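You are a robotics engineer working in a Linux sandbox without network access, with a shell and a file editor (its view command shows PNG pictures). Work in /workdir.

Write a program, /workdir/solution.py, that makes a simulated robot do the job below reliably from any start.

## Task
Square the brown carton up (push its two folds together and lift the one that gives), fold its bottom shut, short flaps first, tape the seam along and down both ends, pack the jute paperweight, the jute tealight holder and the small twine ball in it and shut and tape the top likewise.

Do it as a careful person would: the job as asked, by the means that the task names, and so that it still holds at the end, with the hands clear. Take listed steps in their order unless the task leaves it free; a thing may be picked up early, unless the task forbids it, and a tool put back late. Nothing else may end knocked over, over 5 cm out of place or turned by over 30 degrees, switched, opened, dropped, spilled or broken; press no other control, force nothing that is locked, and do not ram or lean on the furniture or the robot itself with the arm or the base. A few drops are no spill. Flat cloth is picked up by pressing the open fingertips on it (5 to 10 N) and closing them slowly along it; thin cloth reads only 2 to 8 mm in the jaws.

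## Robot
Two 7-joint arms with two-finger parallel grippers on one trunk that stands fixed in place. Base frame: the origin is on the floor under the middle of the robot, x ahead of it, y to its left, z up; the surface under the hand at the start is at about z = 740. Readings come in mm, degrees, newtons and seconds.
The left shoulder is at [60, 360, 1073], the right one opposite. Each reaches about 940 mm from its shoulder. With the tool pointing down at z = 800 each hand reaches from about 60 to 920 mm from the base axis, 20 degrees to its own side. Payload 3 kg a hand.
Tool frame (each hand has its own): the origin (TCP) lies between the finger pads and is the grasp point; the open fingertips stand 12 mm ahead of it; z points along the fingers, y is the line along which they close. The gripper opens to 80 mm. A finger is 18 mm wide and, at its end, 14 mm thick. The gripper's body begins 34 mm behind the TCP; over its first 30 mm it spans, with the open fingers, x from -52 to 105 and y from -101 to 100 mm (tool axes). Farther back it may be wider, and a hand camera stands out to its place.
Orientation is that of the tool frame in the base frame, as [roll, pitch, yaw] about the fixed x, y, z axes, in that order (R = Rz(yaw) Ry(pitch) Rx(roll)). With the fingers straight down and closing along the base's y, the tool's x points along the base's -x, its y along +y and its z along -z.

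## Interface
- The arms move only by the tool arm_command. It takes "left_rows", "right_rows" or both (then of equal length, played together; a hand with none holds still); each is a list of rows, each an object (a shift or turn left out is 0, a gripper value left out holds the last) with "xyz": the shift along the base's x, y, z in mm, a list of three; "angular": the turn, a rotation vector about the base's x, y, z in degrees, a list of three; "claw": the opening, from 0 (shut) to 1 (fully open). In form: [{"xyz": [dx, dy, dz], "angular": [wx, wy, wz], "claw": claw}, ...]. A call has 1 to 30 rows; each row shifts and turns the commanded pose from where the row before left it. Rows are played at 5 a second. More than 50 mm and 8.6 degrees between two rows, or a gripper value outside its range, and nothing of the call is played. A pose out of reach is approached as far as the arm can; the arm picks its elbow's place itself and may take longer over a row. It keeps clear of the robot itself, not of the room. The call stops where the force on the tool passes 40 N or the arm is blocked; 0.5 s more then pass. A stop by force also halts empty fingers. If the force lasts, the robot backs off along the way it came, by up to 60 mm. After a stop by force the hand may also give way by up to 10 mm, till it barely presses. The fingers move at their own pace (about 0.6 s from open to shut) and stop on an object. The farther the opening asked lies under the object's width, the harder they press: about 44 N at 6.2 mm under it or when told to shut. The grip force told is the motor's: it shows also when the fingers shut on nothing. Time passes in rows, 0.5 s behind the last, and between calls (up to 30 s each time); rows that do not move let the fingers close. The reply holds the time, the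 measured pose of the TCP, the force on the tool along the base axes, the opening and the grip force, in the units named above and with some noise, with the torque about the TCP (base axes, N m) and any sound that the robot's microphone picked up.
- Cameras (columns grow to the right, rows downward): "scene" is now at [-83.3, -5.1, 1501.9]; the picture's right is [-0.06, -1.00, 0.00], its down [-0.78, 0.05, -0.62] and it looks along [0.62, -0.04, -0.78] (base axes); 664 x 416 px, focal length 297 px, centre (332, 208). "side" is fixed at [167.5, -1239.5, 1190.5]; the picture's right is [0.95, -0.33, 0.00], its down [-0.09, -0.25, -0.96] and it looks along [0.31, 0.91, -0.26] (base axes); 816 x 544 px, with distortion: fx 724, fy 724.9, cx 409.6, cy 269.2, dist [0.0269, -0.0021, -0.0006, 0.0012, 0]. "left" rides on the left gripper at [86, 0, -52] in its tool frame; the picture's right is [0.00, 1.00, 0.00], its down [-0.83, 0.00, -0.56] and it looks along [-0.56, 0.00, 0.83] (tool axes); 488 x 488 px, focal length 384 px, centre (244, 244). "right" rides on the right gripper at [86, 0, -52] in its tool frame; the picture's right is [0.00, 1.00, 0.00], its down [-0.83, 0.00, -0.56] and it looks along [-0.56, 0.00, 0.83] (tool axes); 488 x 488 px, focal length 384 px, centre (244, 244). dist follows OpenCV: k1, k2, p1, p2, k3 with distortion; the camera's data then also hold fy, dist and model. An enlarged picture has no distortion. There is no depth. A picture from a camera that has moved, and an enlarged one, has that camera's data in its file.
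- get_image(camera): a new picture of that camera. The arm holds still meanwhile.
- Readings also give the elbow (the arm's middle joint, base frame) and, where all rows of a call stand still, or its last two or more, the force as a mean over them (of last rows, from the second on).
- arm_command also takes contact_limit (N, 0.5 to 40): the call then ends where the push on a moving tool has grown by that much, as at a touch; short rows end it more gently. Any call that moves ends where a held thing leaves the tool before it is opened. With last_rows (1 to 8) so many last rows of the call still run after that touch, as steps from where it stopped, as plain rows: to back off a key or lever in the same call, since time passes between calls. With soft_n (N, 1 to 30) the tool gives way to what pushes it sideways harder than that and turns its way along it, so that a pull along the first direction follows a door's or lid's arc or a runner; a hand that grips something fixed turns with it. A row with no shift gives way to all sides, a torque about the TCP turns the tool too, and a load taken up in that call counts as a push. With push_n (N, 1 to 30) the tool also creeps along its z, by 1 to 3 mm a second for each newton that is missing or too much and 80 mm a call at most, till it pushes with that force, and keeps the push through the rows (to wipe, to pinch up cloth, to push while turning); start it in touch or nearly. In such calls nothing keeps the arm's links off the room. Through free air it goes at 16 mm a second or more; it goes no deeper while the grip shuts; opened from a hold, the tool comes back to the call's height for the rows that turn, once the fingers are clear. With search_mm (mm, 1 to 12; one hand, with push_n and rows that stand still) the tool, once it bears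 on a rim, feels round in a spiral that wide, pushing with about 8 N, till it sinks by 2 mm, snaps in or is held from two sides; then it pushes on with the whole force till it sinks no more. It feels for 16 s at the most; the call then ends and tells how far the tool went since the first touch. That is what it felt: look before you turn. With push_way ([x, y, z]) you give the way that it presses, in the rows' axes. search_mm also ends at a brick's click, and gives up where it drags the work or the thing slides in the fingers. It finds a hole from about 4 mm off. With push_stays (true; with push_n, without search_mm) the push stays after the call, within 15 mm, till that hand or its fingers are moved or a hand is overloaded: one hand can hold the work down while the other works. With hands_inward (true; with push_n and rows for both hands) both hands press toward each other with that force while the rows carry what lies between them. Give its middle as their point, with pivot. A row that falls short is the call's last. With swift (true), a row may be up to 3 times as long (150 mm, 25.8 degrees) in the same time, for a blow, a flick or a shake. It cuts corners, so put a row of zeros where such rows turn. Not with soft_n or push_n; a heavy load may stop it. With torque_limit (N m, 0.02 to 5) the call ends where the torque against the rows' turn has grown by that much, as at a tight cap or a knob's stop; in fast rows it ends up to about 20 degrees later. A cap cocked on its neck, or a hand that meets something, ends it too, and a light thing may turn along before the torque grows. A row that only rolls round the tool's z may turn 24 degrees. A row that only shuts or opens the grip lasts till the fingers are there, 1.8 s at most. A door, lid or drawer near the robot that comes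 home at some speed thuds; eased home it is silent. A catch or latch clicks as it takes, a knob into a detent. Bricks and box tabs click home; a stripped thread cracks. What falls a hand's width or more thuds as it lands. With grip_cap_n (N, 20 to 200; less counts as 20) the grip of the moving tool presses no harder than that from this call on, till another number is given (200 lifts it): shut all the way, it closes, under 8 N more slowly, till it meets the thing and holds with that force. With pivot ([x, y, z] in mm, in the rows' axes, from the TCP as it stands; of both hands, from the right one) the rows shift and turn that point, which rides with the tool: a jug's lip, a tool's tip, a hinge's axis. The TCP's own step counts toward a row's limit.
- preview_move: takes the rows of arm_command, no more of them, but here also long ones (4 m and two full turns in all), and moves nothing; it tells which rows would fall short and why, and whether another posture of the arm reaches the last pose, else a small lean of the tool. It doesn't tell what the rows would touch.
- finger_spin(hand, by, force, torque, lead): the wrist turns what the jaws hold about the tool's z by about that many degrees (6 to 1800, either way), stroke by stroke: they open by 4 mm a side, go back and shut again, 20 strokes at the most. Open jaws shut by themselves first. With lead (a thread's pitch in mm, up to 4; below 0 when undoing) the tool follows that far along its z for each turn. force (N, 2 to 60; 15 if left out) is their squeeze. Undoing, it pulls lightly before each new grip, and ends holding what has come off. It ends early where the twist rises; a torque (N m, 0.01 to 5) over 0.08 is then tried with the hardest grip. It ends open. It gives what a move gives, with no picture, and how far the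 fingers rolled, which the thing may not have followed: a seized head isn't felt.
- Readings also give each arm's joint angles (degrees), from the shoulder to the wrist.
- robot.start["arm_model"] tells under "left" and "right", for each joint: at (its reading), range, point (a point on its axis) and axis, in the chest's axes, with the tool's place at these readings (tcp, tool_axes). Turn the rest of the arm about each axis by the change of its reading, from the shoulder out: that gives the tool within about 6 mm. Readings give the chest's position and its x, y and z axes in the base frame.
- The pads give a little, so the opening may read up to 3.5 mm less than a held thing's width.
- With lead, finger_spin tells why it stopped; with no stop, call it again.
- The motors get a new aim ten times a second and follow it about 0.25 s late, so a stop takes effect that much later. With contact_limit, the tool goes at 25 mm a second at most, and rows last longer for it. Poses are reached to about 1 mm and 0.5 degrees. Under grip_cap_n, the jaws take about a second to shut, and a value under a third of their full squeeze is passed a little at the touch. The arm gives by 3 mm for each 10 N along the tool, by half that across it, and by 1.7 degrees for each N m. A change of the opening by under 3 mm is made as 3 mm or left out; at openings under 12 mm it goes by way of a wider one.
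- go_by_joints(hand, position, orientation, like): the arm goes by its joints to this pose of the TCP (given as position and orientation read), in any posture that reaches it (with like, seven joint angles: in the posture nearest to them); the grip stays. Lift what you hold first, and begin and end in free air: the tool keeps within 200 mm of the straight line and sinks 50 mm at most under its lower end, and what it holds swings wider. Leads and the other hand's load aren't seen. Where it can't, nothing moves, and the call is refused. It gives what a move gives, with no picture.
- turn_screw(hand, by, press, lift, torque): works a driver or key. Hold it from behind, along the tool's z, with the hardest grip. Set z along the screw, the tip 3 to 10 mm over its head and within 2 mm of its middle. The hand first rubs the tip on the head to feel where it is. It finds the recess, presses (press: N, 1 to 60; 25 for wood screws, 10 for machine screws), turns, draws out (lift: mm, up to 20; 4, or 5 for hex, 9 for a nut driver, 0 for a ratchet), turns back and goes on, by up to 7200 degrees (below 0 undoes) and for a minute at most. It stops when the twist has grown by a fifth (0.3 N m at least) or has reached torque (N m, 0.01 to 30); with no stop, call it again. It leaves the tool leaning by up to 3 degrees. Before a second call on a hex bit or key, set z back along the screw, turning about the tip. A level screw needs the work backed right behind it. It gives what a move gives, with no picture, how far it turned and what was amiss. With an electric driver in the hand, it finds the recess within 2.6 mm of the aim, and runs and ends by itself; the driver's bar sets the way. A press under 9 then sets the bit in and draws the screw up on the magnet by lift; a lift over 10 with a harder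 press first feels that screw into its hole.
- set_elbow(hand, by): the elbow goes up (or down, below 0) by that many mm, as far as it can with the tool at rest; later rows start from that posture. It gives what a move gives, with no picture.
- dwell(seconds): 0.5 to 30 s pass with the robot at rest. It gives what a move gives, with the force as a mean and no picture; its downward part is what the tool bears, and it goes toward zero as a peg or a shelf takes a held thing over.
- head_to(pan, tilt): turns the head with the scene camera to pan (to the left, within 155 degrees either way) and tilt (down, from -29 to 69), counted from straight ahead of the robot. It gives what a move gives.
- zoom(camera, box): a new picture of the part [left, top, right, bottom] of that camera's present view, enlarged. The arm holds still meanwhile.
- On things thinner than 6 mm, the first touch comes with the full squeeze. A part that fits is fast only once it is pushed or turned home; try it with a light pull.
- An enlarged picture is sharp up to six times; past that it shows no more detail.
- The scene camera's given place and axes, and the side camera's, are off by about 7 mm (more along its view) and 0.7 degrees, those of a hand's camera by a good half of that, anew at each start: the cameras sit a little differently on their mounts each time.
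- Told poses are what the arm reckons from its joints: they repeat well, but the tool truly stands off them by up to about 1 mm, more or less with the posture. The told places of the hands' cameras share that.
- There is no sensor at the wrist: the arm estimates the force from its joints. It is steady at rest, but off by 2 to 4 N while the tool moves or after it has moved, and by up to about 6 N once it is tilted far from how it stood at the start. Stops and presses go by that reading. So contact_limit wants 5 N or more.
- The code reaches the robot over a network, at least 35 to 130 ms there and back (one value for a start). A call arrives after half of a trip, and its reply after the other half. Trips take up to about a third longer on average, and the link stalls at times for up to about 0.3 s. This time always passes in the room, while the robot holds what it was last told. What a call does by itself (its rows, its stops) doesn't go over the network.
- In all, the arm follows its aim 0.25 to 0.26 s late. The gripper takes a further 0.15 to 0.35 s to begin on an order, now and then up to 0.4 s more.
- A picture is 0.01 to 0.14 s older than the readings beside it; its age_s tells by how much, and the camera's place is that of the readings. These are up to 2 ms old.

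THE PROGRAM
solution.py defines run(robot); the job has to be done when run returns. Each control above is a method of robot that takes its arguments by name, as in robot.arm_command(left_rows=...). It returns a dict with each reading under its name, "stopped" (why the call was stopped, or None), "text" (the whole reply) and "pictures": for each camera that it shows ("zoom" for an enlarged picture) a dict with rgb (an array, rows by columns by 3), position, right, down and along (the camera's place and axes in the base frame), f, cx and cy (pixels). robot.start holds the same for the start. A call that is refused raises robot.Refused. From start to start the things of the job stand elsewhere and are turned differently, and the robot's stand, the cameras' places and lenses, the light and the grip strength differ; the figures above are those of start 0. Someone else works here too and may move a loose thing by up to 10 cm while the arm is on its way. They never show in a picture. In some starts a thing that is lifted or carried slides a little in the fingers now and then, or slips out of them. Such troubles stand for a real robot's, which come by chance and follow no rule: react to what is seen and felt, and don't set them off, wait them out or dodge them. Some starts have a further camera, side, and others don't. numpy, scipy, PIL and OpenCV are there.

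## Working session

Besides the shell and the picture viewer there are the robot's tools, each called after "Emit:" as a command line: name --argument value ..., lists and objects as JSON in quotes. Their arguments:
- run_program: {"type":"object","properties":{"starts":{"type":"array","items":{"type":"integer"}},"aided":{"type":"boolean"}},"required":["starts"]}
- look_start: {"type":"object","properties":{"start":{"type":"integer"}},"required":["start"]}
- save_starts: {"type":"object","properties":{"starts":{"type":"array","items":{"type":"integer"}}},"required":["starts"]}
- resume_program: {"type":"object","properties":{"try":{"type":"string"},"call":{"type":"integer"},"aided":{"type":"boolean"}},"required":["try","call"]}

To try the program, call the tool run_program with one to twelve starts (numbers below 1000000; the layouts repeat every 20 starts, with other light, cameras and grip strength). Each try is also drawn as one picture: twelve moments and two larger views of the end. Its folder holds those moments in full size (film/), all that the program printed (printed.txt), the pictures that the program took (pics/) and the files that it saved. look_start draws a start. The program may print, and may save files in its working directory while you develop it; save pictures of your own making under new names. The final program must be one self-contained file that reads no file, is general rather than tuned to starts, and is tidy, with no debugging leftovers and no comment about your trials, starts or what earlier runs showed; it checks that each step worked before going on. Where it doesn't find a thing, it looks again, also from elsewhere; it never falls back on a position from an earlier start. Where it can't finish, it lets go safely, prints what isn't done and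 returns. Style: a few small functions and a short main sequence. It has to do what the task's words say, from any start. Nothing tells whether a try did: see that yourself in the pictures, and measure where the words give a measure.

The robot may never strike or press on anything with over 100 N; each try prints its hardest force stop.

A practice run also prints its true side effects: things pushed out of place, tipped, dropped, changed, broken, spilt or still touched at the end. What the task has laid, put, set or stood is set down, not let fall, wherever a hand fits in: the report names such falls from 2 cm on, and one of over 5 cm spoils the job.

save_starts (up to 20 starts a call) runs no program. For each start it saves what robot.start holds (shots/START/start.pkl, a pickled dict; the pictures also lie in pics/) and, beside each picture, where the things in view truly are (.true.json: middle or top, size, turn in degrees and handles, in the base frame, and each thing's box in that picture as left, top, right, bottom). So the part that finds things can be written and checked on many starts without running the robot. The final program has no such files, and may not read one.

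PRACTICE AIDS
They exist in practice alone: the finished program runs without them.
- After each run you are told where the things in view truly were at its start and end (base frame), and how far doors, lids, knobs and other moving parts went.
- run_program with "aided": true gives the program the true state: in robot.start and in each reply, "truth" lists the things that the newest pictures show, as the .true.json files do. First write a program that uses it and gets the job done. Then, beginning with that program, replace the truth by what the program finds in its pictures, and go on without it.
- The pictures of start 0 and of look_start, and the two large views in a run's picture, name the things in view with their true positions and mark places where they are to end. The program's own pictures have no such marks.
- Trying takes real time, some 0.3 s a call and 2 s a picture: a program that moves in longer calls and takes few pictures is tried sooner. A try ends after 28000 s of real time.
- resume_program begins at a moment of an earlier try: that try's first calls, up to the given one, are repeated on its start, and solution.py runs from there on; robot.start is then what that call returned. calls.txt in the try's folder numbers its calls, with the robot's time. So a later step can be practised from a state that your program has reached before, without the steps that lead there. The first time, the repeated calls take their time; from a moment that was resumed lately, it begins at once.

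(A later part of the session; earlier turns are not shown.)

```bash
cd /workdir && cat final/c_steps.py
```

```text
# ---------------------------------------------------------------- squaring the carton up

def fold_finger(side, u, height, slant, deeper=0):
    """Fingers whose inner sides touch a fold of the flat carton, leaning outwards by `slant`."""
    along, inward = lean(-Z, -side * X, slant), lean(-side * X, Z, slant)
    return tool(vec(u, 0, height) + (deeper - TIP) * along - 9 * inward, along, -X)


def on_folds(flat, angle, tilt, corner, left_slant, right_slant, overlap):
    """Both hands on the folds of a tube opened by `angle`, tilted on its lower right `corner`."""
    left = vec(corner, 0, 3) - LONG * lean(X, Z, -tilt)
    right = vec(corner, 0, 3) + SHORT * lean(X, Z, angle - tilt)
    return {LEFT: flat @ fold_finger(-1, left[0], left[2] + 3, left_slant, 3),
            RIGHT: flat @ fold_finger(1, right[0], right[2] + 1, right_slant, overlap)}


OPENING = [(20, 0, 128, 3, 5, 7), (30, 2, 138, 8, 8, 7), (45, 7, 158, 15, 11, 7), (60, 15, 180, 20, 15, 7),
           (75, 20, 190, 22, 15, 7), (90, 25, 200, 25, 15, 7), (105, 30, 200, 30, 15, 7), (122, 35, 200, 39, 15, 7)]
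EASING = [(112, 26, 200, 35, 13, 14), (105, 20, 200, 32, 10, 18), (98, 14, 200, 30, 6, 20), (91, 8, 200, 27, 3, 20),
          (84, 3, 200, 24, 0, 20), (78, 1.5, 200, 20, 0, 20), (68, 1.5, 200, 20, 0, 20)]
STANDING_JOINTS = [40, 10, 40, 124, -80, 75, -60]


def slide_clear(arms, eyes):
    """Press the carton flat and slide it under the fingertips till both its folds can be reached."""
    def pressing(side, height):
        return tool(vec(10 + 100 * side, 0, height + TIP), -Z, side * X)

    for _ in range(4):
        flat, goal = eyes.flat() if eyes.angle < 5 else eyes.carton, eyes.flat_place
        move, turn = step_between(flat @ shift(85), goal @ shift(85))
        if eyes.angle < 5 and abs(move[0]) < 15 and abs(move[1]) < 12 and abs(turn[2]) < 3:
            return flat
        arms.move(both(flat, pressing, 260), both(flat, pressing, 60), jaws=60, exact=False)
        arms.move(both(flat, pressing, 20), contact_limit=12, exact=False)
        arms.settle()
        for hand in HANDS:
            arms.press(hand, -Z, 3, reach=70)
        path = [blend(flat, goal, share) @ np.linalg.inv(flat) for share in np.linspace(0, 1, 7)[1:]]
        arms.move(*({hand: moved @ arms.aim[hand] for hand in HANDS} for moved in path), step=8, turn=2)
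        arms.rise(60, *HANDS)
        arms.park(LEFT)
        arms.rise(240, RIGHT)
        eyes.carton, eyes.angle = goal, 2
    raise Trouble("the flat carton did not slide clear")


def crack_open(arms, flat):
    """Push the folds of the flat carton together and lift the right one, which gives."""
    def at_folds(height):
        return {LEFT: flat @ fold_finger(-1, -128, height + 1, -5), RIGHT: flat @ fold_finger(1, 297, height + 2, 0)}

    def squeeze(force, lift, rows):
        arms.move({LEFT: arms.aim[LEFT], RIGHT: shift(z=lift) @ arms.aim[RIGHT]},
                  step=lift / rows + 0.001, hands_inward=True, push_n=force)

    arms.move(at_folds(240), jaws=64)
    arms.move(at_folds(70))
    arms.settle()
    require(not arms.move(at_folds(0), contact_limit=10), "something was in the way at the folds")
    for force in (12, 18, 22, 26, 30, 30):
        squeeze(force, 3, 6)
    squeeze(20, 30, 10)


def follow_folds(arms, flat, stages, **pace):
    """Lead the folds through stages; a jolt that stops the arms once is gone through."""
    for stage in stages:
        try:
            arms.move(on_folds(flat, *stage), **pace)
        except Trouble:
            arms.move(on_folds(flat, *stage), **pace)


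def apart(hands, flat, gap, height):
    return {hand: rigid(SIDE[hand] * gap * flat[:3, 0] + height * Z) @ hands[hand] for hand in HANDS}


def square_up(arms, eyes):
    """Open the carton into a tube, bend its creases past square and turn its bottom to the left hand."""
    if eyes.angle > 5:
        eyes.lying()
    if eyes.angle > 55:
        return
    flat = slide_clear(arms, eyes)
    turned = place(flat[0, 3], eyes.flat_place[1, 3] - 200, TABLE, -105) @ shift(-200)
    eyes.carton, eyes.angle = flat @ shift(30), 45
    crack_open(arms, flat)
    follow_folds(arms, flat, OPENING, step=4, turn=2)
    arms.move(*(on_folds(blend(flat, turned, share), *OPENING[-1]) for share in (0.33, 0.67, 1)), step=6, turn=2)
    eyes.carton, eyes.angle = turned @ shift(115), 75
    arms.wait(8)
    follow_folds(arms, turned, EASING, step=8, turn=4)
    arms.move(apart(arms.aim, turned, 20, 50))
    arms.park(*HANDS)
    eyes.lying()
    require(eyes.angle > 55, "the carton did not open")


def push_left(arms, eyes):
    """The lying tube's pose, after pushing it to where the left hand can take it."""
    tube = eyes.lying()
    way = eyes.flat_place[1, 3] - 25 - tube[1, 3]
    if way < 35:
        return tube
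    start, end = on_folds(tube, eyes.angle, 0, 136, 0, 0, 24), on_folds(tube, 88, 0, 120 - way, 0, 0, 24)
    arms.park(LEFT)
    arms.go(RIGHT, shift(z=120) @ start[RIGHT], start[RIGHT], jaws=64)
    arms.go(RIGHT, end[RIGHT], step=8)
    arms.go(RIGHT, apart(end, tube, 30, 40)[RIGHT])
    eyes.carton = tube @ shift(15 - way)
    return eyes.lying()


def stand_up(arms, eyes):
    """Take the lying tube by its left bottom flap and tip it on end, at the work place."""
    lying, wall, edge = push_left(arms, eyes), lean(X, Z, eyes.angle), shift(y=136)
    pinch = tool(vec(-121.5, -125, 2) + 95 * wall, lean(Y, -wall, 20), wall)
    clear, goal = lying @ pinch @ shift(z=-50), eyes.work @ shift(-85 * wall[0], -85 * wall[2], 0)
    arms.grip(40, LEFT)
    arms.swing(LEFT, shift(z=200) @ clear, STANDING_JOINTS)
    arms.go(LEFT, clear)
    require(not arms.go(LEFT, lying @ pinch, contact_limit=8), "the hand met the carton")
    arms.grip(0, LEFT)
    require(arms.width(LEFT) > 0.5, "the left bottom flap was missed")
    arms.go(LEFT, *(shift(z=18 * share) @ blend(lying @ edge, goal, share) @ spin(X, -90 * share)
                    @ np.linalg.inv(edge) @ pinch for share in np.linspace(0, 1, 19)[1:]), step=25)
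    arms.settle(LEFT)
    arms.press(LEFT, -Z, 2)
    arms.grip(32, LEFT)
    arms.rise(50, LEFT)
    arms.park(LEFT)
    eyes.carton = shift(z=RIM_BOTTOM - TABLE) @ eyes.work
    eyes.open_box(RIGHT, bend=30)


def flap_pinch(side, angle, height):
    """Fingers from above on a short flap of the standing tube."""
    return tool(vec(121.5 * side, 0, height), -Z, -lean(X, Y, angle))


def set_square(arms, eyes):
    """Take both short flaps and set the standing tube down square at the work place."""
    tube = eyes.open_box(RIGHT, bend=30)
    goal = shift(z=RIM_BOTTOM - TABLE) @ eyes.work
    arms.move(both(tube, flap_pinch, eyes.angle, 160), jaws=40)
    arms.move(both(tube, flap_pinch, eyes.angle, 62), step=20)
    arms.grip(0, *HANDS)
    require(min(map(arms.width, HANDS)) > 0.5, "a short flap was missed")
    arms.move(both(tube, flap_pinch, eyes.angle, 67), both(goal, flap_pinch, 90, 67),
              both(goal, flap_pinch, 90, 62), step=15, turn=4)
    arms.grip(32, *HANDS)
    arms.move(both(goal, flap_pinch, 90, 160))
    eyes.carton, eyes.angle = goal, 90
    eyes.open_box(bend=30)
    require(abs(eyes.angle - 90) < 9, "the carton is not square")
    eyes.angle = 90


# ---------------------------------------------------------------- folding the flaps

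def short_finger(side, u, height):
    """An open hand, straight down, with its inner fingertip `u` from the middle."""
    return tool(vec(side * (u + 47), 22, height + TIP), -Z, -Y)


def long_pinch(side, angle, back=0):
    """The left hand on the near long flap's corner or the right on the far one's, folded by `angle`."""
    flap = lean(Z, -side * Y, angle)
    along = lean(-flap, -side * X, 62)
    return tool(vec(108 * side, 87 * side, 0) + 66 * flap - back * along, along, side * flap - X)


def fingertips(point, along, camera):
    """A leaning hand whose lowest fingertip edge is at `point`."""
    return tool(point + 9 * np.hypot(*along[:2]) * Z - TIP * along, along, camera)


def fold_short_flaps(arms, box):
    """Bend both short flaps well past flat at once, so that they stay nearly shut."""
    def fingers(*path):
        return (both(box, short_finger, u, height) for u, height in path)

    arms.move(*fingers((150, 146)), jaws=80)
    arms.move(*fingers((145, 58)))
    arms.move(*fingers((128, 58), (110, 56), (90, 50), (76, 40), (68, 21), (66, -4), (68, -19), (74, -33)), step=8)
    arms.wait(10)
    arms.move(*fingers((66, -4), (66, 41)), step=15)
    arms.move(*fingers((120, 166)))


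def fold_long_flaps(arms, box, start):
    """Fold the long flaps in from the angle `start`; the near one leads, so as to keep the short ones down."""
    def holding(height, v=-26):
        return box @ fingertips(vec(0, v, height), lean(-Z, -Y, 30), -Y)

    def pinch(hand):
        arms.go(hand, box @ long_pinch(SIDE[hand], start), step=20)
        arms.grip(0, hand)
        require(arms.width(hand) > 0.5, "a long flap was missed")

    def fold(hand, first, last):
        arms.go(hand, *(box @ long_pinch(SIDE[hand], angle) for angle in np.linspace(first, last, 15)[1:]))

    arms.go(LEFT, box @ long_pinch(-1, start, 70), jaws=32 + start)
    arms.go(RIGHT, holding(130), jaws=80)
    arms.go(RIGHT, holding(30), holding(-6), step=20)
    pinch(LEFT)
    fold(LEFT, start, 38)
    arms.go(RIGHT, holding(30, -12), holding(140, 0), box @ short_finger(1, 150, 190))
    arms.go(RIGHT, box @ long_pinch(1, start, 70), jaws=32 + start)
    pinch(RIGHT)
    fold(LEFT, 38, 60)
    fold(RIGHT, start, 60)
    arms.move(*(both(box, long_pinch, angle) for angle in (65, 70, 75)))
    arms.wait(6)
    arms.move(*(both(box, long_pinch, angle) for angle in range(70, 44, -5)))
    arms.grip(16, *HANDS)
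    arms.move(both(box, long_pinch, 45, 50), both(shift(z=80) @ box, long_pinch, 45, 130))
    arms.park(RIGHT)


def set_creases(arms, box):
    """Keep both long flaps pressed shut for a while, so that they spring back less."""
    def straddling(height):
        return box @ fingertips(vec(-35, 0, height), lean(-Z, X, 20), -X)

    arms.go(LEFT, straddling(150), straddling(70), jaws=76)
    arms.go(LEFT, straddling(-3), step=8)
    arms.wait(10)
    arms.go(LEFT, straddling(130), step=20)


def shut(arms, eyes):
    """Fold the flaps in, short ones first; a second go takes the long ones as they stand."""
    if eyes.flaps is None:
        fold_short_flaps(arms, eyes.open_box())
        eyes.flaps = 0
    box = eyes.shut_box()
    if eyes.flaps < 35:
        start, eyes.flaps = eyes.flaps * (eyes.flaps > 12), 25
        fold_long_flaps(arms, box, start)
    eyes.flaps = 50
    set_creases(arms, box)
    eyes.shut_box()
    require(eyes.flaps > 38, "the long flaps stand up")


# ---------------------------------------------------------------- taping

GUN_GRIP = tool(2.5 * Z, lean(-Z, X, 19.5), -X)
ROLLER_IN_HAND = np.linalg.inv(GUN_GRIP) @ rigid(ROLLER)
STRIP = [(u, 0, 2) for u in range(10, 120, 20)] + [(END, 0, -depth) for depth in (12, 30, 50)]
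CROSSWISE_JOINTS, ASKEW_JOINTS = [55, 5, 10, 130, -95, 35, -145], [30, 20, 10, 115, 90, 28, -20]


def roller(u, height, slope, v=0):
    """The hand that has the gun's roller at (u, v, height), its handle `slope` over the seam."""
    x, y = lean(-X, -Z, slope), lean(-X, Z, 90 - slope)
    return rigid((u, v, height), np.column_stack([x, y, Y])) @ np.linalg.inv(ROLLER_IN_HAND)


def near_flap_finger(angle, gap):
    """The open left hand astride the near crease, its upper pad on the flap, which is folded by `angle`."""
    pad = vec(-30, -86, gap + 1.5) + 38 * lean(Z, Y, angle)
    return tool(pad, lean(-Z, lean(Y, X, 18), 48), lean(X, -Y, 18)) @ shift(0, 40, -TIP)


def over(grip):
    """A pose above a grip on the gun, with the wrist neither too near the shoulder nor too far from it."""
    return shift(np.interp(span(RIGHT, grip), [725, 825], [60, -40]), 0, 150) @ grip


def grasp_gun(arms, grip, width=22, force=200):
    """Take the gun from above where it is `width` wide."""
    arms.go(RIGHT, over(grip), shift(z=45) @ grip, jaws=width + 22)
    require(not arms.go(RIGHT, shift(z=4) @ grip, contact_limit=10), "the hand met the gun")
    arms.go(RIGHT, grip)
    arms.grip(0, RIGHT, force=force)
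    arms.wait()
    require(abs(arms.width(RIGHT) / width - 1) < 0.12, "the gun was missed")


def release_gun(arms):
    arms.grip(min(80, arms.width(RIGHT) + 22), RIGHT)
    arms.go(RIGHT, arms.aim[RIGHT] @ shift(z=-50))
    arms.park(RIGHT)


def room_beside(box, points):
    """How far the nearest of some points lies outside the carton's walls."""
    return (abs(carried(np.linalg.inv(box), points)[..., :2]) - (END, FLANK)).max(axis=-1).min()


def draw_along(arms, hand, fingers, way):
    """Press the fingertips on a thing from above and draw it over the table."""
    arms.go(hand, shift(z=200) @ fingers, jaws=12)
    arms.go(hand, fingers, contact_limit=10)
    arms.settle(hand)
    arms.press(hand, -Z, 3)
    arms.go(hand, rigid(way) @ arms.aim[hand], step=8)
    arms.rise(200, hand)


def draw_gun_clear(arms, box, gun, shape, home):
    """Draw the gun by the top of its roll to its place, from where the carton leaves no room for a grip."""
    top = carried(gun, {GUN: vec(77, 27, 31), OVERTURNED: vec(77, -20, 31)}.get(shape, vec(-10, 0, 82)))
    spot = carried(np.linalg.inv(box), top)[:2]
    away = unit(box[:3, :2] @ (spot - np.clip(spot, (-END, -FLANK), (END, FLANK))))
    arms.go(RIGHT, tool(vec(*top[:2] + 50 * away[:2], 1080), -Z, -Y), exact=False)
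    draw_along(arms, RIGHT, tool(top + 24 * Z, lean(-Z, -away, 12), away), (home - gun)[:3, 3])
    arms.go(RIGHT, tool(arms.aim[RIGHT][:3, 3] + 60 * Z, -Z, -Y), exact=False)


def drag_gun(arms, gun, home):
    """Drag the gun to its place and turn it, by a quarter at most, the way it lay there."""
    turn = np.clip(yaw_of(np.linalg.inv(gun) @ home), -90, 90)
    way = np.sign(np.cos(np.radians(yaw_of(gun) + turn / 2 - 20)))
    far = np.interp(max(span(RIGHT, gun), span(RIGHT, home)), [600, 800], [0, 1])
    slant = (45 if way > 0 else 20) * far - 20
    grip = tool(vec(-25 - 45 * far * (way > 0), 0, 2.5), lean(-Z, X, slant * gun[0, 0]), -way * X)
    grasp_gun(arms, gun @ grip)
    arms.go(RIGHT, shift(z=4) @ gun @ grip, place(*home[:3, 3] + 4 * Z, yaw_of(gun) + turn) @ grip, step=15, turn=5)
    release_gun(arms)


def right_gun(arms, gun, home):
    """Lift the overturned gun by the end of its handle, so that it hangs, and lay it down on its other side."""
    def on_nose(frame, way, angle, tilt):
        return frame @ tool(vec(182, 0, 2.5) + 280 * lean(-X, Z, angle), lean(-Z, X, tilt), -way * X)

    goal = home @ place(50, 0, 0, -30)
    above = shift(z=50) @ on_nose(goal, -1, 75, 35)
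    grasp_gun(arms, on_nose(gun, 1, 0, -15), force=20)
    arms.go(RIGHT, *(on_nose(gun, 1, angle, -15) for angle in range(10, 71, 10)), shift(z=50) @ on_nose(gun, 1, 75, 0),
            place(*above[:3, 3], 60) @ tool(0 * Z, -Z, -X), above)
    arms.go(RIGHT, *(on_nose(goal, -1, angle, angle / 2) for angle in range(70, -1, -10)), step=20)
    release_gun(arms)


def topple_gun(arms, gun, home):
    """Take the gun, which stands on edge, by its roll, bring it to its place and tip it over there."""
    grip, side = tool(vec(-18, 0, 58), lean(-Z, X, 10), -X), -np.sign(gun[0, 1] + gun[1, 1])
    goal, foot = rigid(carried(home, vec(120, -45, 6)), gun[:3, :3]), shift(0, 30 * side, -30)
    grasp_gun(arms, gun @ grip, width=55)
    arms.go(RIGHT, shift(z=6) @ gun @ grip, goal @ grip,
            goal @ foot @ spin(X, -45 * side) @ np.linalg.inv(foot) @ grip, step=15, turn=5)
    release_gun(arms)


def gun_at_home(arms, eyes):
    """The gun's pose, after righting it within easy reach and bringing it back, if it has fallen or been moved."""
    for _ in range(7):
        gun, shape = eyes.gun()
        goal = eyes.gun_home if shape is GUN else shift(min(0, 570 - eyes.gun_home[0, 3])) @ eyes.gun_home
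        move, turn = map(np.linalg.norm, step_between(gun, goal))
        if move > 35 and room_beside(eyes.carton, carried(gun, -25 * X)) < 120:
            draw_gun_clear(arms, eyes.carton, gun, shape, goal)
        elif shape in ON_EDGE:
            topple_gun(arms, gun, goal)
        elif move > 35 or turn > 20:
            drag_gun(arms, gun, goal)
        elif shape is OVERTURNED:
            right_gun(arms, gun, goal)
        else:
            return gun
    raise Trouble("the gun did not get back to its place")


def hold_shut(arms, box):
    """Shut the near long flap with the left hand and bear on it, so that the carton stays put."""
    arms.grip(80, LEFT)
    arms.swing(LEFT, box @ near_flap_finger(48, 170), ASKEW_JOINTS if box[0, 0] < -0.4 else CROSSWISE_JOINTS)
    arms.go(LEFT, box @ near_flap_finger(48, 40))
    arms.settle(LEFT)
    arms.go(LEFT, *(box @ near_flap_finger(angle, 0) for angle in range(50, 91, 10)), step=10)
    arms.press(LEFT, -Z, 5.5, firm=True)


def lay_tape(arms, box):
    """Roll up the left end, along the seam and down the right end, and cut the tape there."""
    def roll(*path, **options):
        arms.go(RIGHT, *(box @ roller(*stage) for stage in path), **options)

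    def press(way, give):
        arms.settle(RIGHT)
        start = (np.linalg.inv(box) @ arms.aim[RIGHT] @ ROLLER_IN_HAND)[:3, 3]
        depth = arms.press(RIGHT, box[:3, :3] @ way, give, ROLLER_IN_HAND[:3, 3])
        return start + depth * way

    roll((230, 120, 60), (60, 85, 80, 10), (-160, 80, 84, 10), (-165, 20, 84), (-150, -46, 84))
    arms.settle(RIGHT)
    roll((-143, -46, 84))
    arms.heard = ""
    u = press(X, 7.5)[0]
    for twist in range(0, 13, 3):       # a weak grip presses harder once the handle is twisted in it
        roll((u + 3.2 * twist, -46, 84 + twist), step=3, turn=1)
        if "rip" in arms.heard:
            break
    roll((u + 3.5 + 3.6 * twist, -4, 84 + 1.12 * twist), step=6)
    roll((-143, 10, 84), (-143, 75, 84, 10), (-104, 75, 84, 17), step=20)
    arms.settle(RIGHT)
    roll((-104, 45, 84, 9), (-104, 19, 84), step=8)
    height = 19 - arms.press(RIGHT, -Z, 3)
    roll((-90, height, 80), (118, height, 80), step=8)
    roll((124, 20, 80), *((144, 20, slope) for slope in range(80, 13, -11)), (144, -5, 14), step=20)
    u = press(-X, 3)[0]
    roll((u, -46, 14), step=6)
    arms.heard = ""
    roll((u + 3, -46, 25), (u + 5, -46, 36), (u + 6, -46, 47))
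    for depth in range(0, 20, 3):
        roll((u + 5 - depth, -46, 58))
        if "snap" in arms.heard:
            break
    roll((190, -46, 58), step=10)
    require("snap" in arms.heard, "the tape was not cut")


def put_gun_back(arms, box, grip):
    """Carry the gun over the carton's right end and lay it down at its place."""
    arms.settle(RIGHT)
    if arms.holds(RIGHT):
        arms.rise(max(0, box[2, 3] + 280 - arms.aim[RIGHT][2, 3]), RIGHT, exact=False)
        arms.go(RIGHT, box @ roller(260, 110, 64), exact=False)
        arms.go(RIGHT, over(grip), shift(z=25) @ grip)
        arms.go(RIGHT, grip, contact_limit=12)
        arms.grip(44, RIGHT)
        arms.go(RIGHT, over(grip))
    arms.park(RIGHT)


def flank_finger(side, reach):
    """Open fingers along a long wall: the left hand's on the near one, the right's on the far one."""
    return fingertips(vec(20 * side - 10, side * (reach + 9), -35), lean(-Z, -side * Y, 10), side * Y)


def turn_to(arms, eyes, yaw):
    """Turn the carton on the table between both hands, unless it already points that way."""
    box = eyes.shut_box()
    goal = shift(25 * (yaw < -90)) @ place(*eyes.work[:2, 3], box[2, 3], yaw)
    if abs(yaw_of(np.linalg.inv(goal) @ box)) < 20:
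        return box
    arms.park(LEFT)
    above = shift(z=1080 - box[2, 3]) @ box
    arms.go(RIGHT, above @ tool(vec(250, 130, 0), -Z, X))
    arms.move(both(above, flank_finger, 130))
    arms.move(both(shift(z=70) @ box, flank_finger, 120), both(box, flank_finger, 110), jaws=80)
    arms.settle()
    arms.move(*(both(blend(box, goal, share), flank_finger, FLANK - 1.5) for share in np.linspace(0, 1, 13)),
              step=10, turn=4)
    arms.move(both(goal, flank_finger, 120), both(shift(z=70) @ goal, flank_finger, 130))
    arms.park(LEFT)
    arms.park(RIGHT)
    eyes.carton = goal
    return eyes.shut_box()


def tape(arms, eyes):
    """Tape the seam; a carton too far off for the gun to cross it is turned askew meanwhile."""
    gun_at_home(arms, eyes)                                     # fetching a fallen gun may nudge the carton
    box = turn_to(arms, eyes, np.interp(eyes.work[0, 3], [500, 505, 545, 585], [-90, -130, -147, -157]))
    grip = eyes.gun()[0] @ GUN_GRIP
    hold = box @ shift(np.clip(box[1, 3] + 240, -50, 0))        # keeps the left wrist off the right shoulder
    grasp_gun(arms, grip)
    hold_shut(arms, hold)
    try:
        arms.go(RIGHT, over(grip))
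        lay_tape(arms, box)
    finally:
        for _ in range(2):
            with suppress(Trouble):
                put_gun_back(arms, box, eyes.gun_home @ GUN_GRIP)
        arms.go(LEFT, hold @ near_flap_finger(90, 20), hold @ shift(-20, -40) @ near_flap_finger(90, 170))
        arms.park(LEFT)
        eyes.flaps = 70
    require(not arms.holds(RIGHT), "the gun was not put down")
    require(eyes.tape_on(turn_to(arms, eyes, -90), STRIP), "the tape has a gap")


# ---------------------------------------------------------------- turning the carton over

def end_finger(side, reach, height, roll):
    """Fingertips on an end wall; the camera is down at a roll of 180 and up at 0."""
    slant = 13 * np.cos(np.radians(roll))
    along, camera = lean(-side * X, -Z, slant), lean(Z, -side * X, slant)
    tips = tool(9 * abs(along[2]) * side * X - TIP * along, along, camera)
    return shift(side * reach, 0, height) @ spin(X, roll) @ tips


def turn_over(arms, eyes):
    """Take the carton between the fingertips of both hands and roll it upright."""
    start, goal = shift(z=TABLE - RIM_BOTTOM) @ eyes.shut_box(), eyes.work

    def carrying(share):
        height = np.interp(share, [0, 0.15, 0.75, 1], [105, 185, 185, 94])
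        return both(blend(start, goal, min(1, 2 * share)), end_finger, 119, height, 180 * (1 - share))

    arms.move(both(start, short_finger, 210, 320), jaws=40)
    arms.move(both(start, end_finger, 175, 200, 180), both(start, end_finger, 129, 140, 180),
              both(start, end_finger, 129, 105, 180))
    arms.settle()
    arms.move(carrying(0), step=4)
    arms.move(*map(carrying, np.linspace(0, 1, 21)[1:]), step=20)
    arms.move(both(goal, end_finger, 119, 86, 0), both(goal, end_finger, 135, 86, 0), step=4)
    arms.move(both(goal, end_finger, 175, 220, 0), both(goal, short_finger, 210, 320))
    arms.park(*HANDS)
    eyes.carton, eyes.flaps = shift(z=RIM_TOP - TABLE) @ goal, None
    tail = [(END, 0, TABLE - RIM_TOP + height) for height in (14, 32)]
    require(eyes.tape_on(eyes.open_box(), tail), "the taped bottom is not down")


# ---------------------------------------------------------------- packing

FLOOR = 748.0 - RIM_TOP
THINGS = {PAPERWEIGHT: -1, HOLDER: 1, BALL: -0.5}   # the end of the carton that each goes to
GRIP_HEIGHT = 28
HAND_OUTLINE = np.vstack(np.linspace([(-20, -100, -34), (20, -100, -34), (-52, 0, -62)],
                                     [(-20, 100, -34), (20, 100, -34), (108, 0, -64)], 21))
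ROUND_HOLDS = [spin(Z, turn) for turn in sorted(range(-75, 76, 5), key=abs)]
OBLONG_HOLDS = [place(x, y, 0, turn) for x in (0, 25) for y in (0, -5, 5) for turn in (0, -15, 15)]


def inside(u, height, roll=0):
    """The left hand in the open carton, `height` over its floor; the lean keeps the wrist off the flaps."""
    return shift(u, 21, FLOOR + height) @ spin(Y, -roll) @ tool(vec(0, 0, 0), lean(-Z, -Y, 5), -Y)


def room_for(grip, box, others):
    """How far the open hand keeps off the carton, and the backs of its fingers off the other things."""
    fingers = carried(grip, block(18, 110, -TIP, TIP))[:, :2]
    gaps = [np.linalg.norm(fingers - other[:2, 3], axis=1).min() - 28 for other in others]
    return min(10, room_beside(box, carried(grip, HAND_OUTLINE)), *gaps)


def grip_on(box, spot, holds, others):
    """The left hand on a thing, and its slant: it leans to reach far, and takes the first hold that has room."""
    least = np.interp(span(LEFT, spot), [750, 870], [-5, 30])
    grips = [(spot @ hold @ tool(GRIP_HEIGHT * Z, lean(-Z, X, slant), -X), slant)
             for slant in (least, max(least, 10), 30) for hold in holds]
    return max(grips, key=lambda grip: room_for(grip[0], box, others))


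def draw_clear(arms, box, spot):
    """Draw the paperweight under the fingertips away from the carton's left end."""
    u = (np.linalg.inv(box) @ spot)[0, 3]
    hand = place(*spot[:3, 3], yaw_of(box)) @ tool(vec(min(8, -END - 44 - u), 0, 52), lean(-Z, X, 12), -X)
    draw_along(arms, LEFT, hand, (-END - 108 - u) * box[:3, 0])


def pack(arms, eyes, thing):
    """Set a thing down in the carton, as near its end of it as the hand fits."""
    end, box = THINGS[thing], eyes.open_box()
    others = [eyes.thing(other) for other in list(THINGS)[list(THINGS).index(thing) + 1:]]
    spot = eyes.thing(thing)
    if room_beside(box, spot[:3, 3]) < 0:
        return
    grip, slant = grip_on(box, spot, OBLONG_HOLDS if thing is PAPERWEIGHT else ROUND_HOLDS, others)
    if room_beside(box, carried(grip, HAND_OUTLINE)) < 0 and thing is PAPERWEIGHT:
        draw_clear(arms, box, spot)
        raise Trouble(f"the {thing.name} lay too near the carton")
    log("   grip", round(slant), round(yaw_of(np.linalg.inv(spot) @ grip @ spin(Z, 180))), round(room_for(grip, box, others)), (np.linalg.inv(spot) @ grip)[:2, 3])
    arms.go(LEFT, shift(z=200) @ grip, shift(z=130) @ grip, jaws=80)
    require(not arms.go(LEFT, grip, contact_limit=10), f"the hand met something beside the {thing.name}")
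    arms.grip(0, LEFT, force=25)
    require(25 < arms.width(LEFT) < 70, f"the {thing.name} was missed")
    try:
        arms.go(LEFT, shift(z=210) @ grip, box @ inside(-180, 240), box @ inside(0, 240))
        arms.settle(LEFT)
        arms.go(LEFT, box @ inside(0, 60), box @ inside(20 * end, GRIP_HEIGHT + 11 + slant / 2), step=20)
        arms.press(LEFT, -Z, 2.5, firm=True)
        require(arms.width(LEFT) > 25, f"the {thing.name} slipped out")
    except Trouble:
        hand = arms.pose(LEFT)
        eyes.things[thing] = place(*hand[:2, 3], TABLE + 5, 0)
        if np.any(abs((np.linalg.inv(box) @ hand)[:2, 3]) > (100, 65)):
            raise
    arms.grip(62, LEFT)
    arms.go(LEFT, box @ inside(18 * end, 62), box @ inside(0, 70), box @ inside(0, 260))


def push_aside(arms, eyes, thing):
    """Push a packed thing on to its end of the carton with the back of a finger."""
    box, end = eyes.carton, THINGS[thing]
    entry, roll = (-30, -13) if end > 0 else (26, 7)
    arms.go(LEFT, box @ inside(0, 260), box @ inside(0, 70), jaws=0)
    arms.go(LEFT, box @ inside(entry, 60, roll), box @ inside(entry, 42, roll),
            box @ inside(-19 * end, 28), box @ inside(2 * end, 28, min(0, 10 * end)), step=6, turn=3)
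    arms.grip(80, LEFT)
    require(arms.width(LEFT) > 70, f"the {thing.name} did not make room")
    arms.grip(60, LEFT)
    arms.go(LEFT, box @ inside(0, 70), box @ inside(0, 260))
```

```bash
cd /workdir && cat final/a_core.py final/d_job.py final/z_main.py final/z_exp3.py; cat tools/drops.py tools/sum.sh
```

```text
"""Square a flat carton up, shut and tape its bottom, pack three things, shut and tape its top.

Poses are 4 x 4 matrices in mm. A carton's frame has x along its seam (to the robot's right),
y across it (away from the robot) and z up. The gun's has its origin where the handle is gripped,
x along the handle to the roller and z up when it lies on the table.
"""
from contextlib import suppress
from functools import partial

import cv2
import numpy as np
from scipy.optimize import least_squares
from scipy.spatial.transform import Rotation

X, Y, Z = np.eye(3)
LEFT, RIGHT = HANDS = ("left", "right")
SIDE = {LEFT: -1, RIGHT: 1}

TABLE = 740.0
LONG, SHORT, WALL, FLAP = 240.0, 170.0, 101.0, 85.0
END, FLANK = 123.5, 88.5                    # from the carton's middle to its outer faces
RIM_BOTTOM, RIM_TOP = 927.0, 843.5          # height of the long flaps' creases, on end and upright
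GUN_HEIGHT = TABLE + 30.5                   # of the gun's middle when it lies on the table
ROLLER = np.array([182.0, -33.0, 0.0])      # in the gun's frame
TIP = 12.0                                  # of the fingers, ahead of the TCP
SHOULDER = {LEFT: np.array([60.0, 360, 1073]), RIGHT: np.array([60.0, -360, 1073])}
WRIST, REACH = -207 * Z, 765.0              # in the tool's frame, and how far from the shoulder it may go


class Trouble(Exception):
    """A step did not go as it should."""


def require(condition, complaint):
    if not condition:
        raise Trouble(complaint)


# ---------------------------------------------------------------- geometry

def vec(*values):
    return np.array(values, float)


def unit(vector):
    return vector / np.linalg.norm(vector)


def lean(start, towards, degrees):
    """The direction `start`, turned by some degrees towards another at right angles to it."""
    return start * np.cos(np.radians(degrees)) + towards * np.sin(np.radians(degrees))


def rigid(point=(0, 0, 0), rotation=np.eye(3)):
    pose = np.eye(4)
    pose[:3, :3], pose[:3, 3] = rotation, point
    return pose


def shift(x=0, y=0, z=0):
    return rigid((x, y, z))


def spin(axis, degrees):
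    return rigid(rotation=Rotation.from_rotvec(axis * degrees, degrees=True).as_matrix())


def place(x, y, z, yaw):
    return shift(x, y, z) @ spin(Z, yaw)


def carried(pose, points):
    return points @ pose[:3, :3].T + pose[:3, 3]


def yaw_of(pose):
    return np.degrees(np.arctan2(pose[1, 0], pose[0, 0]))


def tool(point, along, camera):
    """A hand with its TCP at `point`, its fingers `along` and its camera towards `camera`."""
    camera = unit(camera - along * (camera @ along))
    return rigid(point, np.column_stack([camera, np.cross(along, camera), along]))


def step_between(start, end):
    """The shift and the rotation vector (degrees) from one pose to another."""
    turn = Rotation.from_matrix(end[:3, :3] @ start[:3, :3].T)
    return end[:3, 3] - start[:3, 3], turn.as_rotvec(degrees=True)


def blend(start, end, share):
    move, turn = step_between(start, end)
    return rigid(start[:3, 3] + move * share, spin(turn, share)[:3, :3] @ start[:3, :3])


def span(hand, pose):
    """How far a pose lies from a hand's shoulder, seen from above."""
    return np.linalg.norm(pose[:2, 3] - SHOULDER[hand][:2])


def both(frame, pose_of, *values, **named):
    """One pose for each hand, from a function of the hand's side."""
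    return {hand: frame @ pose_of(SIDE[hand], *values, **named) for hand in HANDS}


# ---------------------------------------------------------------- the arms

PARKED = {hand: tool(vec(350, -600 * SIDE[hand], 1080), -Z, -X) for hand in HANDS}
PARKED_JOINTS = [-13, -33, -25, 148, -15, 63, -27]


class Arms:
    """The robot, moved by absolute poses."""

    def __init__(self, robot):
        self.robot, self.readings, self.aim, self.heard = robot, dict(robot.start), {}, ""
        self.settle()

    def call(self, control, **arguments):
        try:
            reply = getattr(self.robot, control)(**arguments)
        except self.robot.Refused as refusal:
            raise Trouble(f"a move was refused ({refusal})") from None
        self.readings.update(reply)
        self.heard += reply["text"].partition("heard:")[2].partition("\n")[0]
        return reply

    def pose(self, hand):
        turn = Rotation.from_euler("xyz", self.readings[hand + "_orientation"], degrees=True)
        return rigid(self.readings[hand + "_position"], turn.as_matrix())

    def force(self, hand):
        return vec(*self.readings[hand + "_force"])

    def width(self, hand):
        return self.readings[hand + "_gripper_width"]

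    def holds(self, hand):
        return self.width(hand) > 15 and self.readings[hand + "_gripper_force"] > 8

    def wait(self, seconds=0.5):
        self.call("dwell", seconds=seconds)

    def settle(self, *hands):
        """Take the measured poses as the aims; only right for hands that touch nothing."""
        self.wait()
        self.aim.update({hand: self.pose(hand) for hand in hands or HANDS})

    def grip(self, opening, *hands, force=200):
        rows = {hand + "_rows": [{"claw": opening / 80}] for hand in hands}
        require(any(not self.call("arm_command", **rows, grip_cap_n=force)["stopped"] for _ in range(2)),
                "the jaws were stopped")

    def move(self, *stages, step=40, turn=7, jaws=None, exact=True, **options):
        """Go in straight lines through stages, each {hand: pose}, by `step` mm a row at most.

        Low over the table a hand sinks so slowly that it cannot strike hard.
        """
        aims, rows = dict(self.aim), []
        for stage in stages:
            steps = {hand: step_between(aims[hand], pose) for hand, pose in stage.items()}
            count = int(np.ceil(max(max(np.linalg.norm(move) / step, np.linalg.norm(by) / turn, 0.1,
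                                        -move[2] / 14 * (stage[hand][2, 3] < 1030))
                                    for hand, (move, by) in steps.items())))
            rows += [{hand: {"xyz": (move / count).tolist(), "angular": (by / count).tolist()}
                      for hand, (move, by) in steps.items()}] * count
            aims.update(stage)
        hands = [hand for hand in HANDS if any(hand in stage for stage in stages)]
        claw = {} if jaws is None else {"claw": jaws / 80}
        for first in range(0, len(rows), 30):
            played = {hand + "_rows": [{**row.get(hand, {}), **claw} for row in rows[first:first + 30]]
                      for hand in hands}
            stopped = self.call("arm_command", **played, **options)["stopped"]
            if stopped:
                break
        if stopped or "push_n" in options:
            aims.update({hand: self.pose(hand) for hand in hands})
        self.aim = aims
        require(not stopped or "contact_limit" in options, f"the arm was stopped ({stopped})")
        for hand in hands:
            move, by = map(np.linalg.norm, step_between(self.aim[hand], self.pose(hand)))
            require(move < 15 and by < 8 or not exact, f"the {hand} hand fell short")
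        return stopped

    def go(self, hand, *poses, **options):
        return self.move(*({hand: pose} for pose in poses), **options)

    def rise(self, height, *hands, **options):
        self.move({hand: shift(z=height) @ self.aim[hand] for hand in hands}, **options)

    def press(self, hand, way, give, point=(0, 0, 0), reach=32, firm=False):
        """Push along `way` till a point on the tool lags by `give` mm or, unless `firm`, lags no further.

        The arm's lag tells small forces better than the force reading does. Returns how far the aim went.
        """
        start, depth, lags = self.aim[hand], 0.0, [0, 0]
        while True:
            lags.append(way @ ((self.aim[hand] - self.pose(hand)) @ vec(*point, 1))[:3])
            if lags[-1] > give - 0.5 or give / 2 < lags[-1] < lags[-3] + 0.4 and not firm:
                return depth
            depth += give - lags[-1]
            require(depth < reach, f"the {hand} hand met nothing to press on")
            self.go(hand, *[rigid(way * depth) @ start] * 3, step=3)

    def swing(self, hand, pose, joints):
        """Go to a pose in free air, in the posture nearest to `joints`; where refused, come nearer first."""
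        angles = Rotation.from_matrix(pose[:3, :3]).as_euler("xyz", degrees=True)
        for turned in (0, 0, 0.5, 0.5):
            with suppress(Trouble):
                self.call("go_by_joints", hand=hand, position=pose[:3, 3].tolist(),
                          orientation=angles.tolist(), like=joints)
                self.aim[hand] = self.pose(hand)
                break
            nearer = np.maximum(blend(self.aim[hand], pose, 0.5)[:3, 3], (450, -np.inf, 1080))
            self.go(hand, rigid(nearer, blend(self.aim[hand], pose, turned)[:3, :3]), exact=False)
        self.go(hand, pose)

    def park(self, *hands):
        """Go straight up over everything on the table, then aside."""
        hands = [hand for hand in hands if np.linalg.norm(self.aim[hand] - PARKED[hand]) > 10]
        for hand in hands:
            self.rise(max(0, 1080 - self.aim[hand][2, 3]), hand, exact=False)
        for hand in hands:
            self.swing(hand, PARKED[hand], PARKED_JOINTS)


# ---------------------------------------------------------------- the job

STEPS = [("find the things", lambda arms, eyes: eyes.survey()),
         ("square the carton up", square_up), ("stand it on end", stand_up), ("set it square", set_square),
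         ("fold its bottom shut", shut), ("tape its bottom", tape), ("put the gun back", gun_at_home),
         ("turn the carton over", turn_over),
         ("pack the paperweight", partial(pack, thing=PAPERWEIGHT)),
         ("push it aside", partial(push_aside, thing=PAPERWEIGHT)),
         ("pack the tealight holder", partial(pack, thing=HOLDER)),
         ("push it aside", partial(push_aside, thing=HOLDER)),
         ("pack the twine ball", partial(pack, thing=BALL)),
         ("fold the top shut", shut), ("tape the top", tape), ("put the gun back", gun_at_home)]


def let_go(arms):
    """Set down what a hand holds, open the hands, draw them back and park them."""
    for hand in (RIGHT, LEFT):
        with suppress(Trouble):
            arms.settle(hand)
            if arms.holds(hand) and arms.aim[hand][2, 3] > TABLE + 45:
                arms.rise(TABLE + 30 - arms.aim[hand][2, 3], hand, contact_limit=8)
        with suppress(Trouble):
            arms.grip(min(80, arms.width(hand) + 16), hand)
            arms.go(hand, arms.aim[hand] @ shift(z=-30))
        with suppress(Trouble):
            arms.park(hand)


def attempt(arms, eyes, step):
    for _ in range(5):
        try:
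            step(arms, eyes)
            return True
        except Trouble as trouble:
            print(f"Trouble: {trouble}.")
            let_go(arms)
    return False


def run(robot):
    arms = Arms(robot)
    eyes = Eyes(arms)
    for number, (_, step) in enumerate(STEPS):
        if not attempt(arms, eyes, step):
            print("Not done:", ", ".join(name for name, _ in STEPS[number:]))
            return
    print("The carton is packed, shut and taped.")


def run(robot):
    arms=Arms(robot); eyes=Eyes(arms)
    rs=np.random.default_rng(int(np.sum(robot.start['pictures']['scene']['rgb'],dtype=np.int64)))
    if not rest(arms,eyes,0,5): return
    for k in range(7):
        share=rs.uniform(0.25,1.15); inward=eyes.work[0,3]>500 or k%2==1
        log('DROP practice',k,round(share,2),'in' if inward else 'old')
        def drop(arms,box):
            inwards = np.interp(box[0, 3], [440, 500, 520], [130, 60, 110])
            w=shift(inwards,-230)@box@roller(0,110,62) if inward else box@roller(230,120,60)
            arms.go(RIGHT,*([blend(arms.aim[RIGHT],w,share)] if share<1 else [w,blend(w,box@roller(60,85,80,10),share-1)]),exact=False)
            with suppress(Trouble): arms.grip(60,RIGHT)
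            arms.wait(2); raise ZeroDivisionError
        globals()['lay_tape']=drop
        def once(arms,eyes):
            with suppress(ZeroDivisionError): tape(arms,eyes)
        if not attempt(arms,eyes,once): log('GAVE UP'); return
        keep(eyes)
        if not attempt(arms,eyes,gun_at_home): log('GAVE UP'); return
    log('== end')
import sys,re,glob
for d in sorted(glob.glob('/workdir/runs/'+sys.argv[1]+'_*')):
    T=open(d+'/log.txt').read()
    if 'DROP' not in T: T='DROP practice -\n'+T
    L=T[T.index('DROP'):].split('\n'); seen=None; o='-- '+d[14:]+' '+''.join(re.findall(r'work \[[^\]]*\]',T)); go=False
    for i,l in enumerate(L):
        if l.startswith('DROP'): o+='\n'+l[14:]+':'; go='-' not in l
        m=re.match(r'(\d+) (drop|topple_gun|right_gun|drag_gun|draw_gun_clear):\d+ arm R(\[[^\]]*\]).* w([\d.]+)',l)
        if m and m[2]=='drop' and float(m[4])>40 and go: o+=' c'+m[1]+' let go '+m[3]; go=False
        elif m and m[2]!='drop' and m[2]!=seen: o+=' '+m[2].replace('_gun','')
        if m: seen=m[2]
        if 'fit tape gun' in l and 'err [' in l and float(l.split()[3])>.45 and not go and not 'fit tape' in L[i-1] and not 'fit tape' in L[i+1]: o+=' '+re.sub(r'\s+',' ',re.search(r'\[[^\]]*\]',l)[0].replace('.',''))[:-3].replace('[ ','[')+']'; seen=None
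        if l.startswith('TROUBLE'): o+=' T:'+l[12:30]
        if l.startswith('GAVE'): o+=' GAVE UP'
    print(re.sub(r'( T:.{18})\1+',r'\1*',o)[:1600])
#!/bin/bash
# summary of runs: sum.sh 056
for d in $(ls -d /workdir/runs/$1* | sort -V); do echo "-- $(basename $d): $(grep -c '== step' $d/log.txt) steps, $(grep -c '== end' $d/log.txt) end; $(grep offsets $d/log.txt | sed 's/.*work/work/')"; 
awk '/^== step/{s=$3} $1+0>0{c=$1} /TROUBLE|GAVE/{print "   s" s " c" c " " substr($0,1,110)} /thud/{print "   s" s " " substr($0,1,60) " thud"} /HEARD/&&(s==5||s==14){x=substr($0,index($0,"HEARD")+6); gsub(/rip/,"r",x); gsub(/snap/,"S",x); gsub(/[, ]/,"",x); p=p" "substr(x,1,6)} /pressed/&&(s==5||s==14){p=p" <"$2">"; g=$4} /   tape/{sub(/ *tape *\[/,""); sub(/\]/,""); m=999; for(i=1;i<=NF;i++) if($i+0<m) m=$i+0; t=t" min" m (m<35?"["$0"]":"")} END{print "   g" g p; if (t) print "   " t}' $d/log.txt; done
grep -H REFUSED /workdir/runs/$1*/log.txt | sed 's/.*runs.//; s/.log.txt//' | cut -c1-110
```

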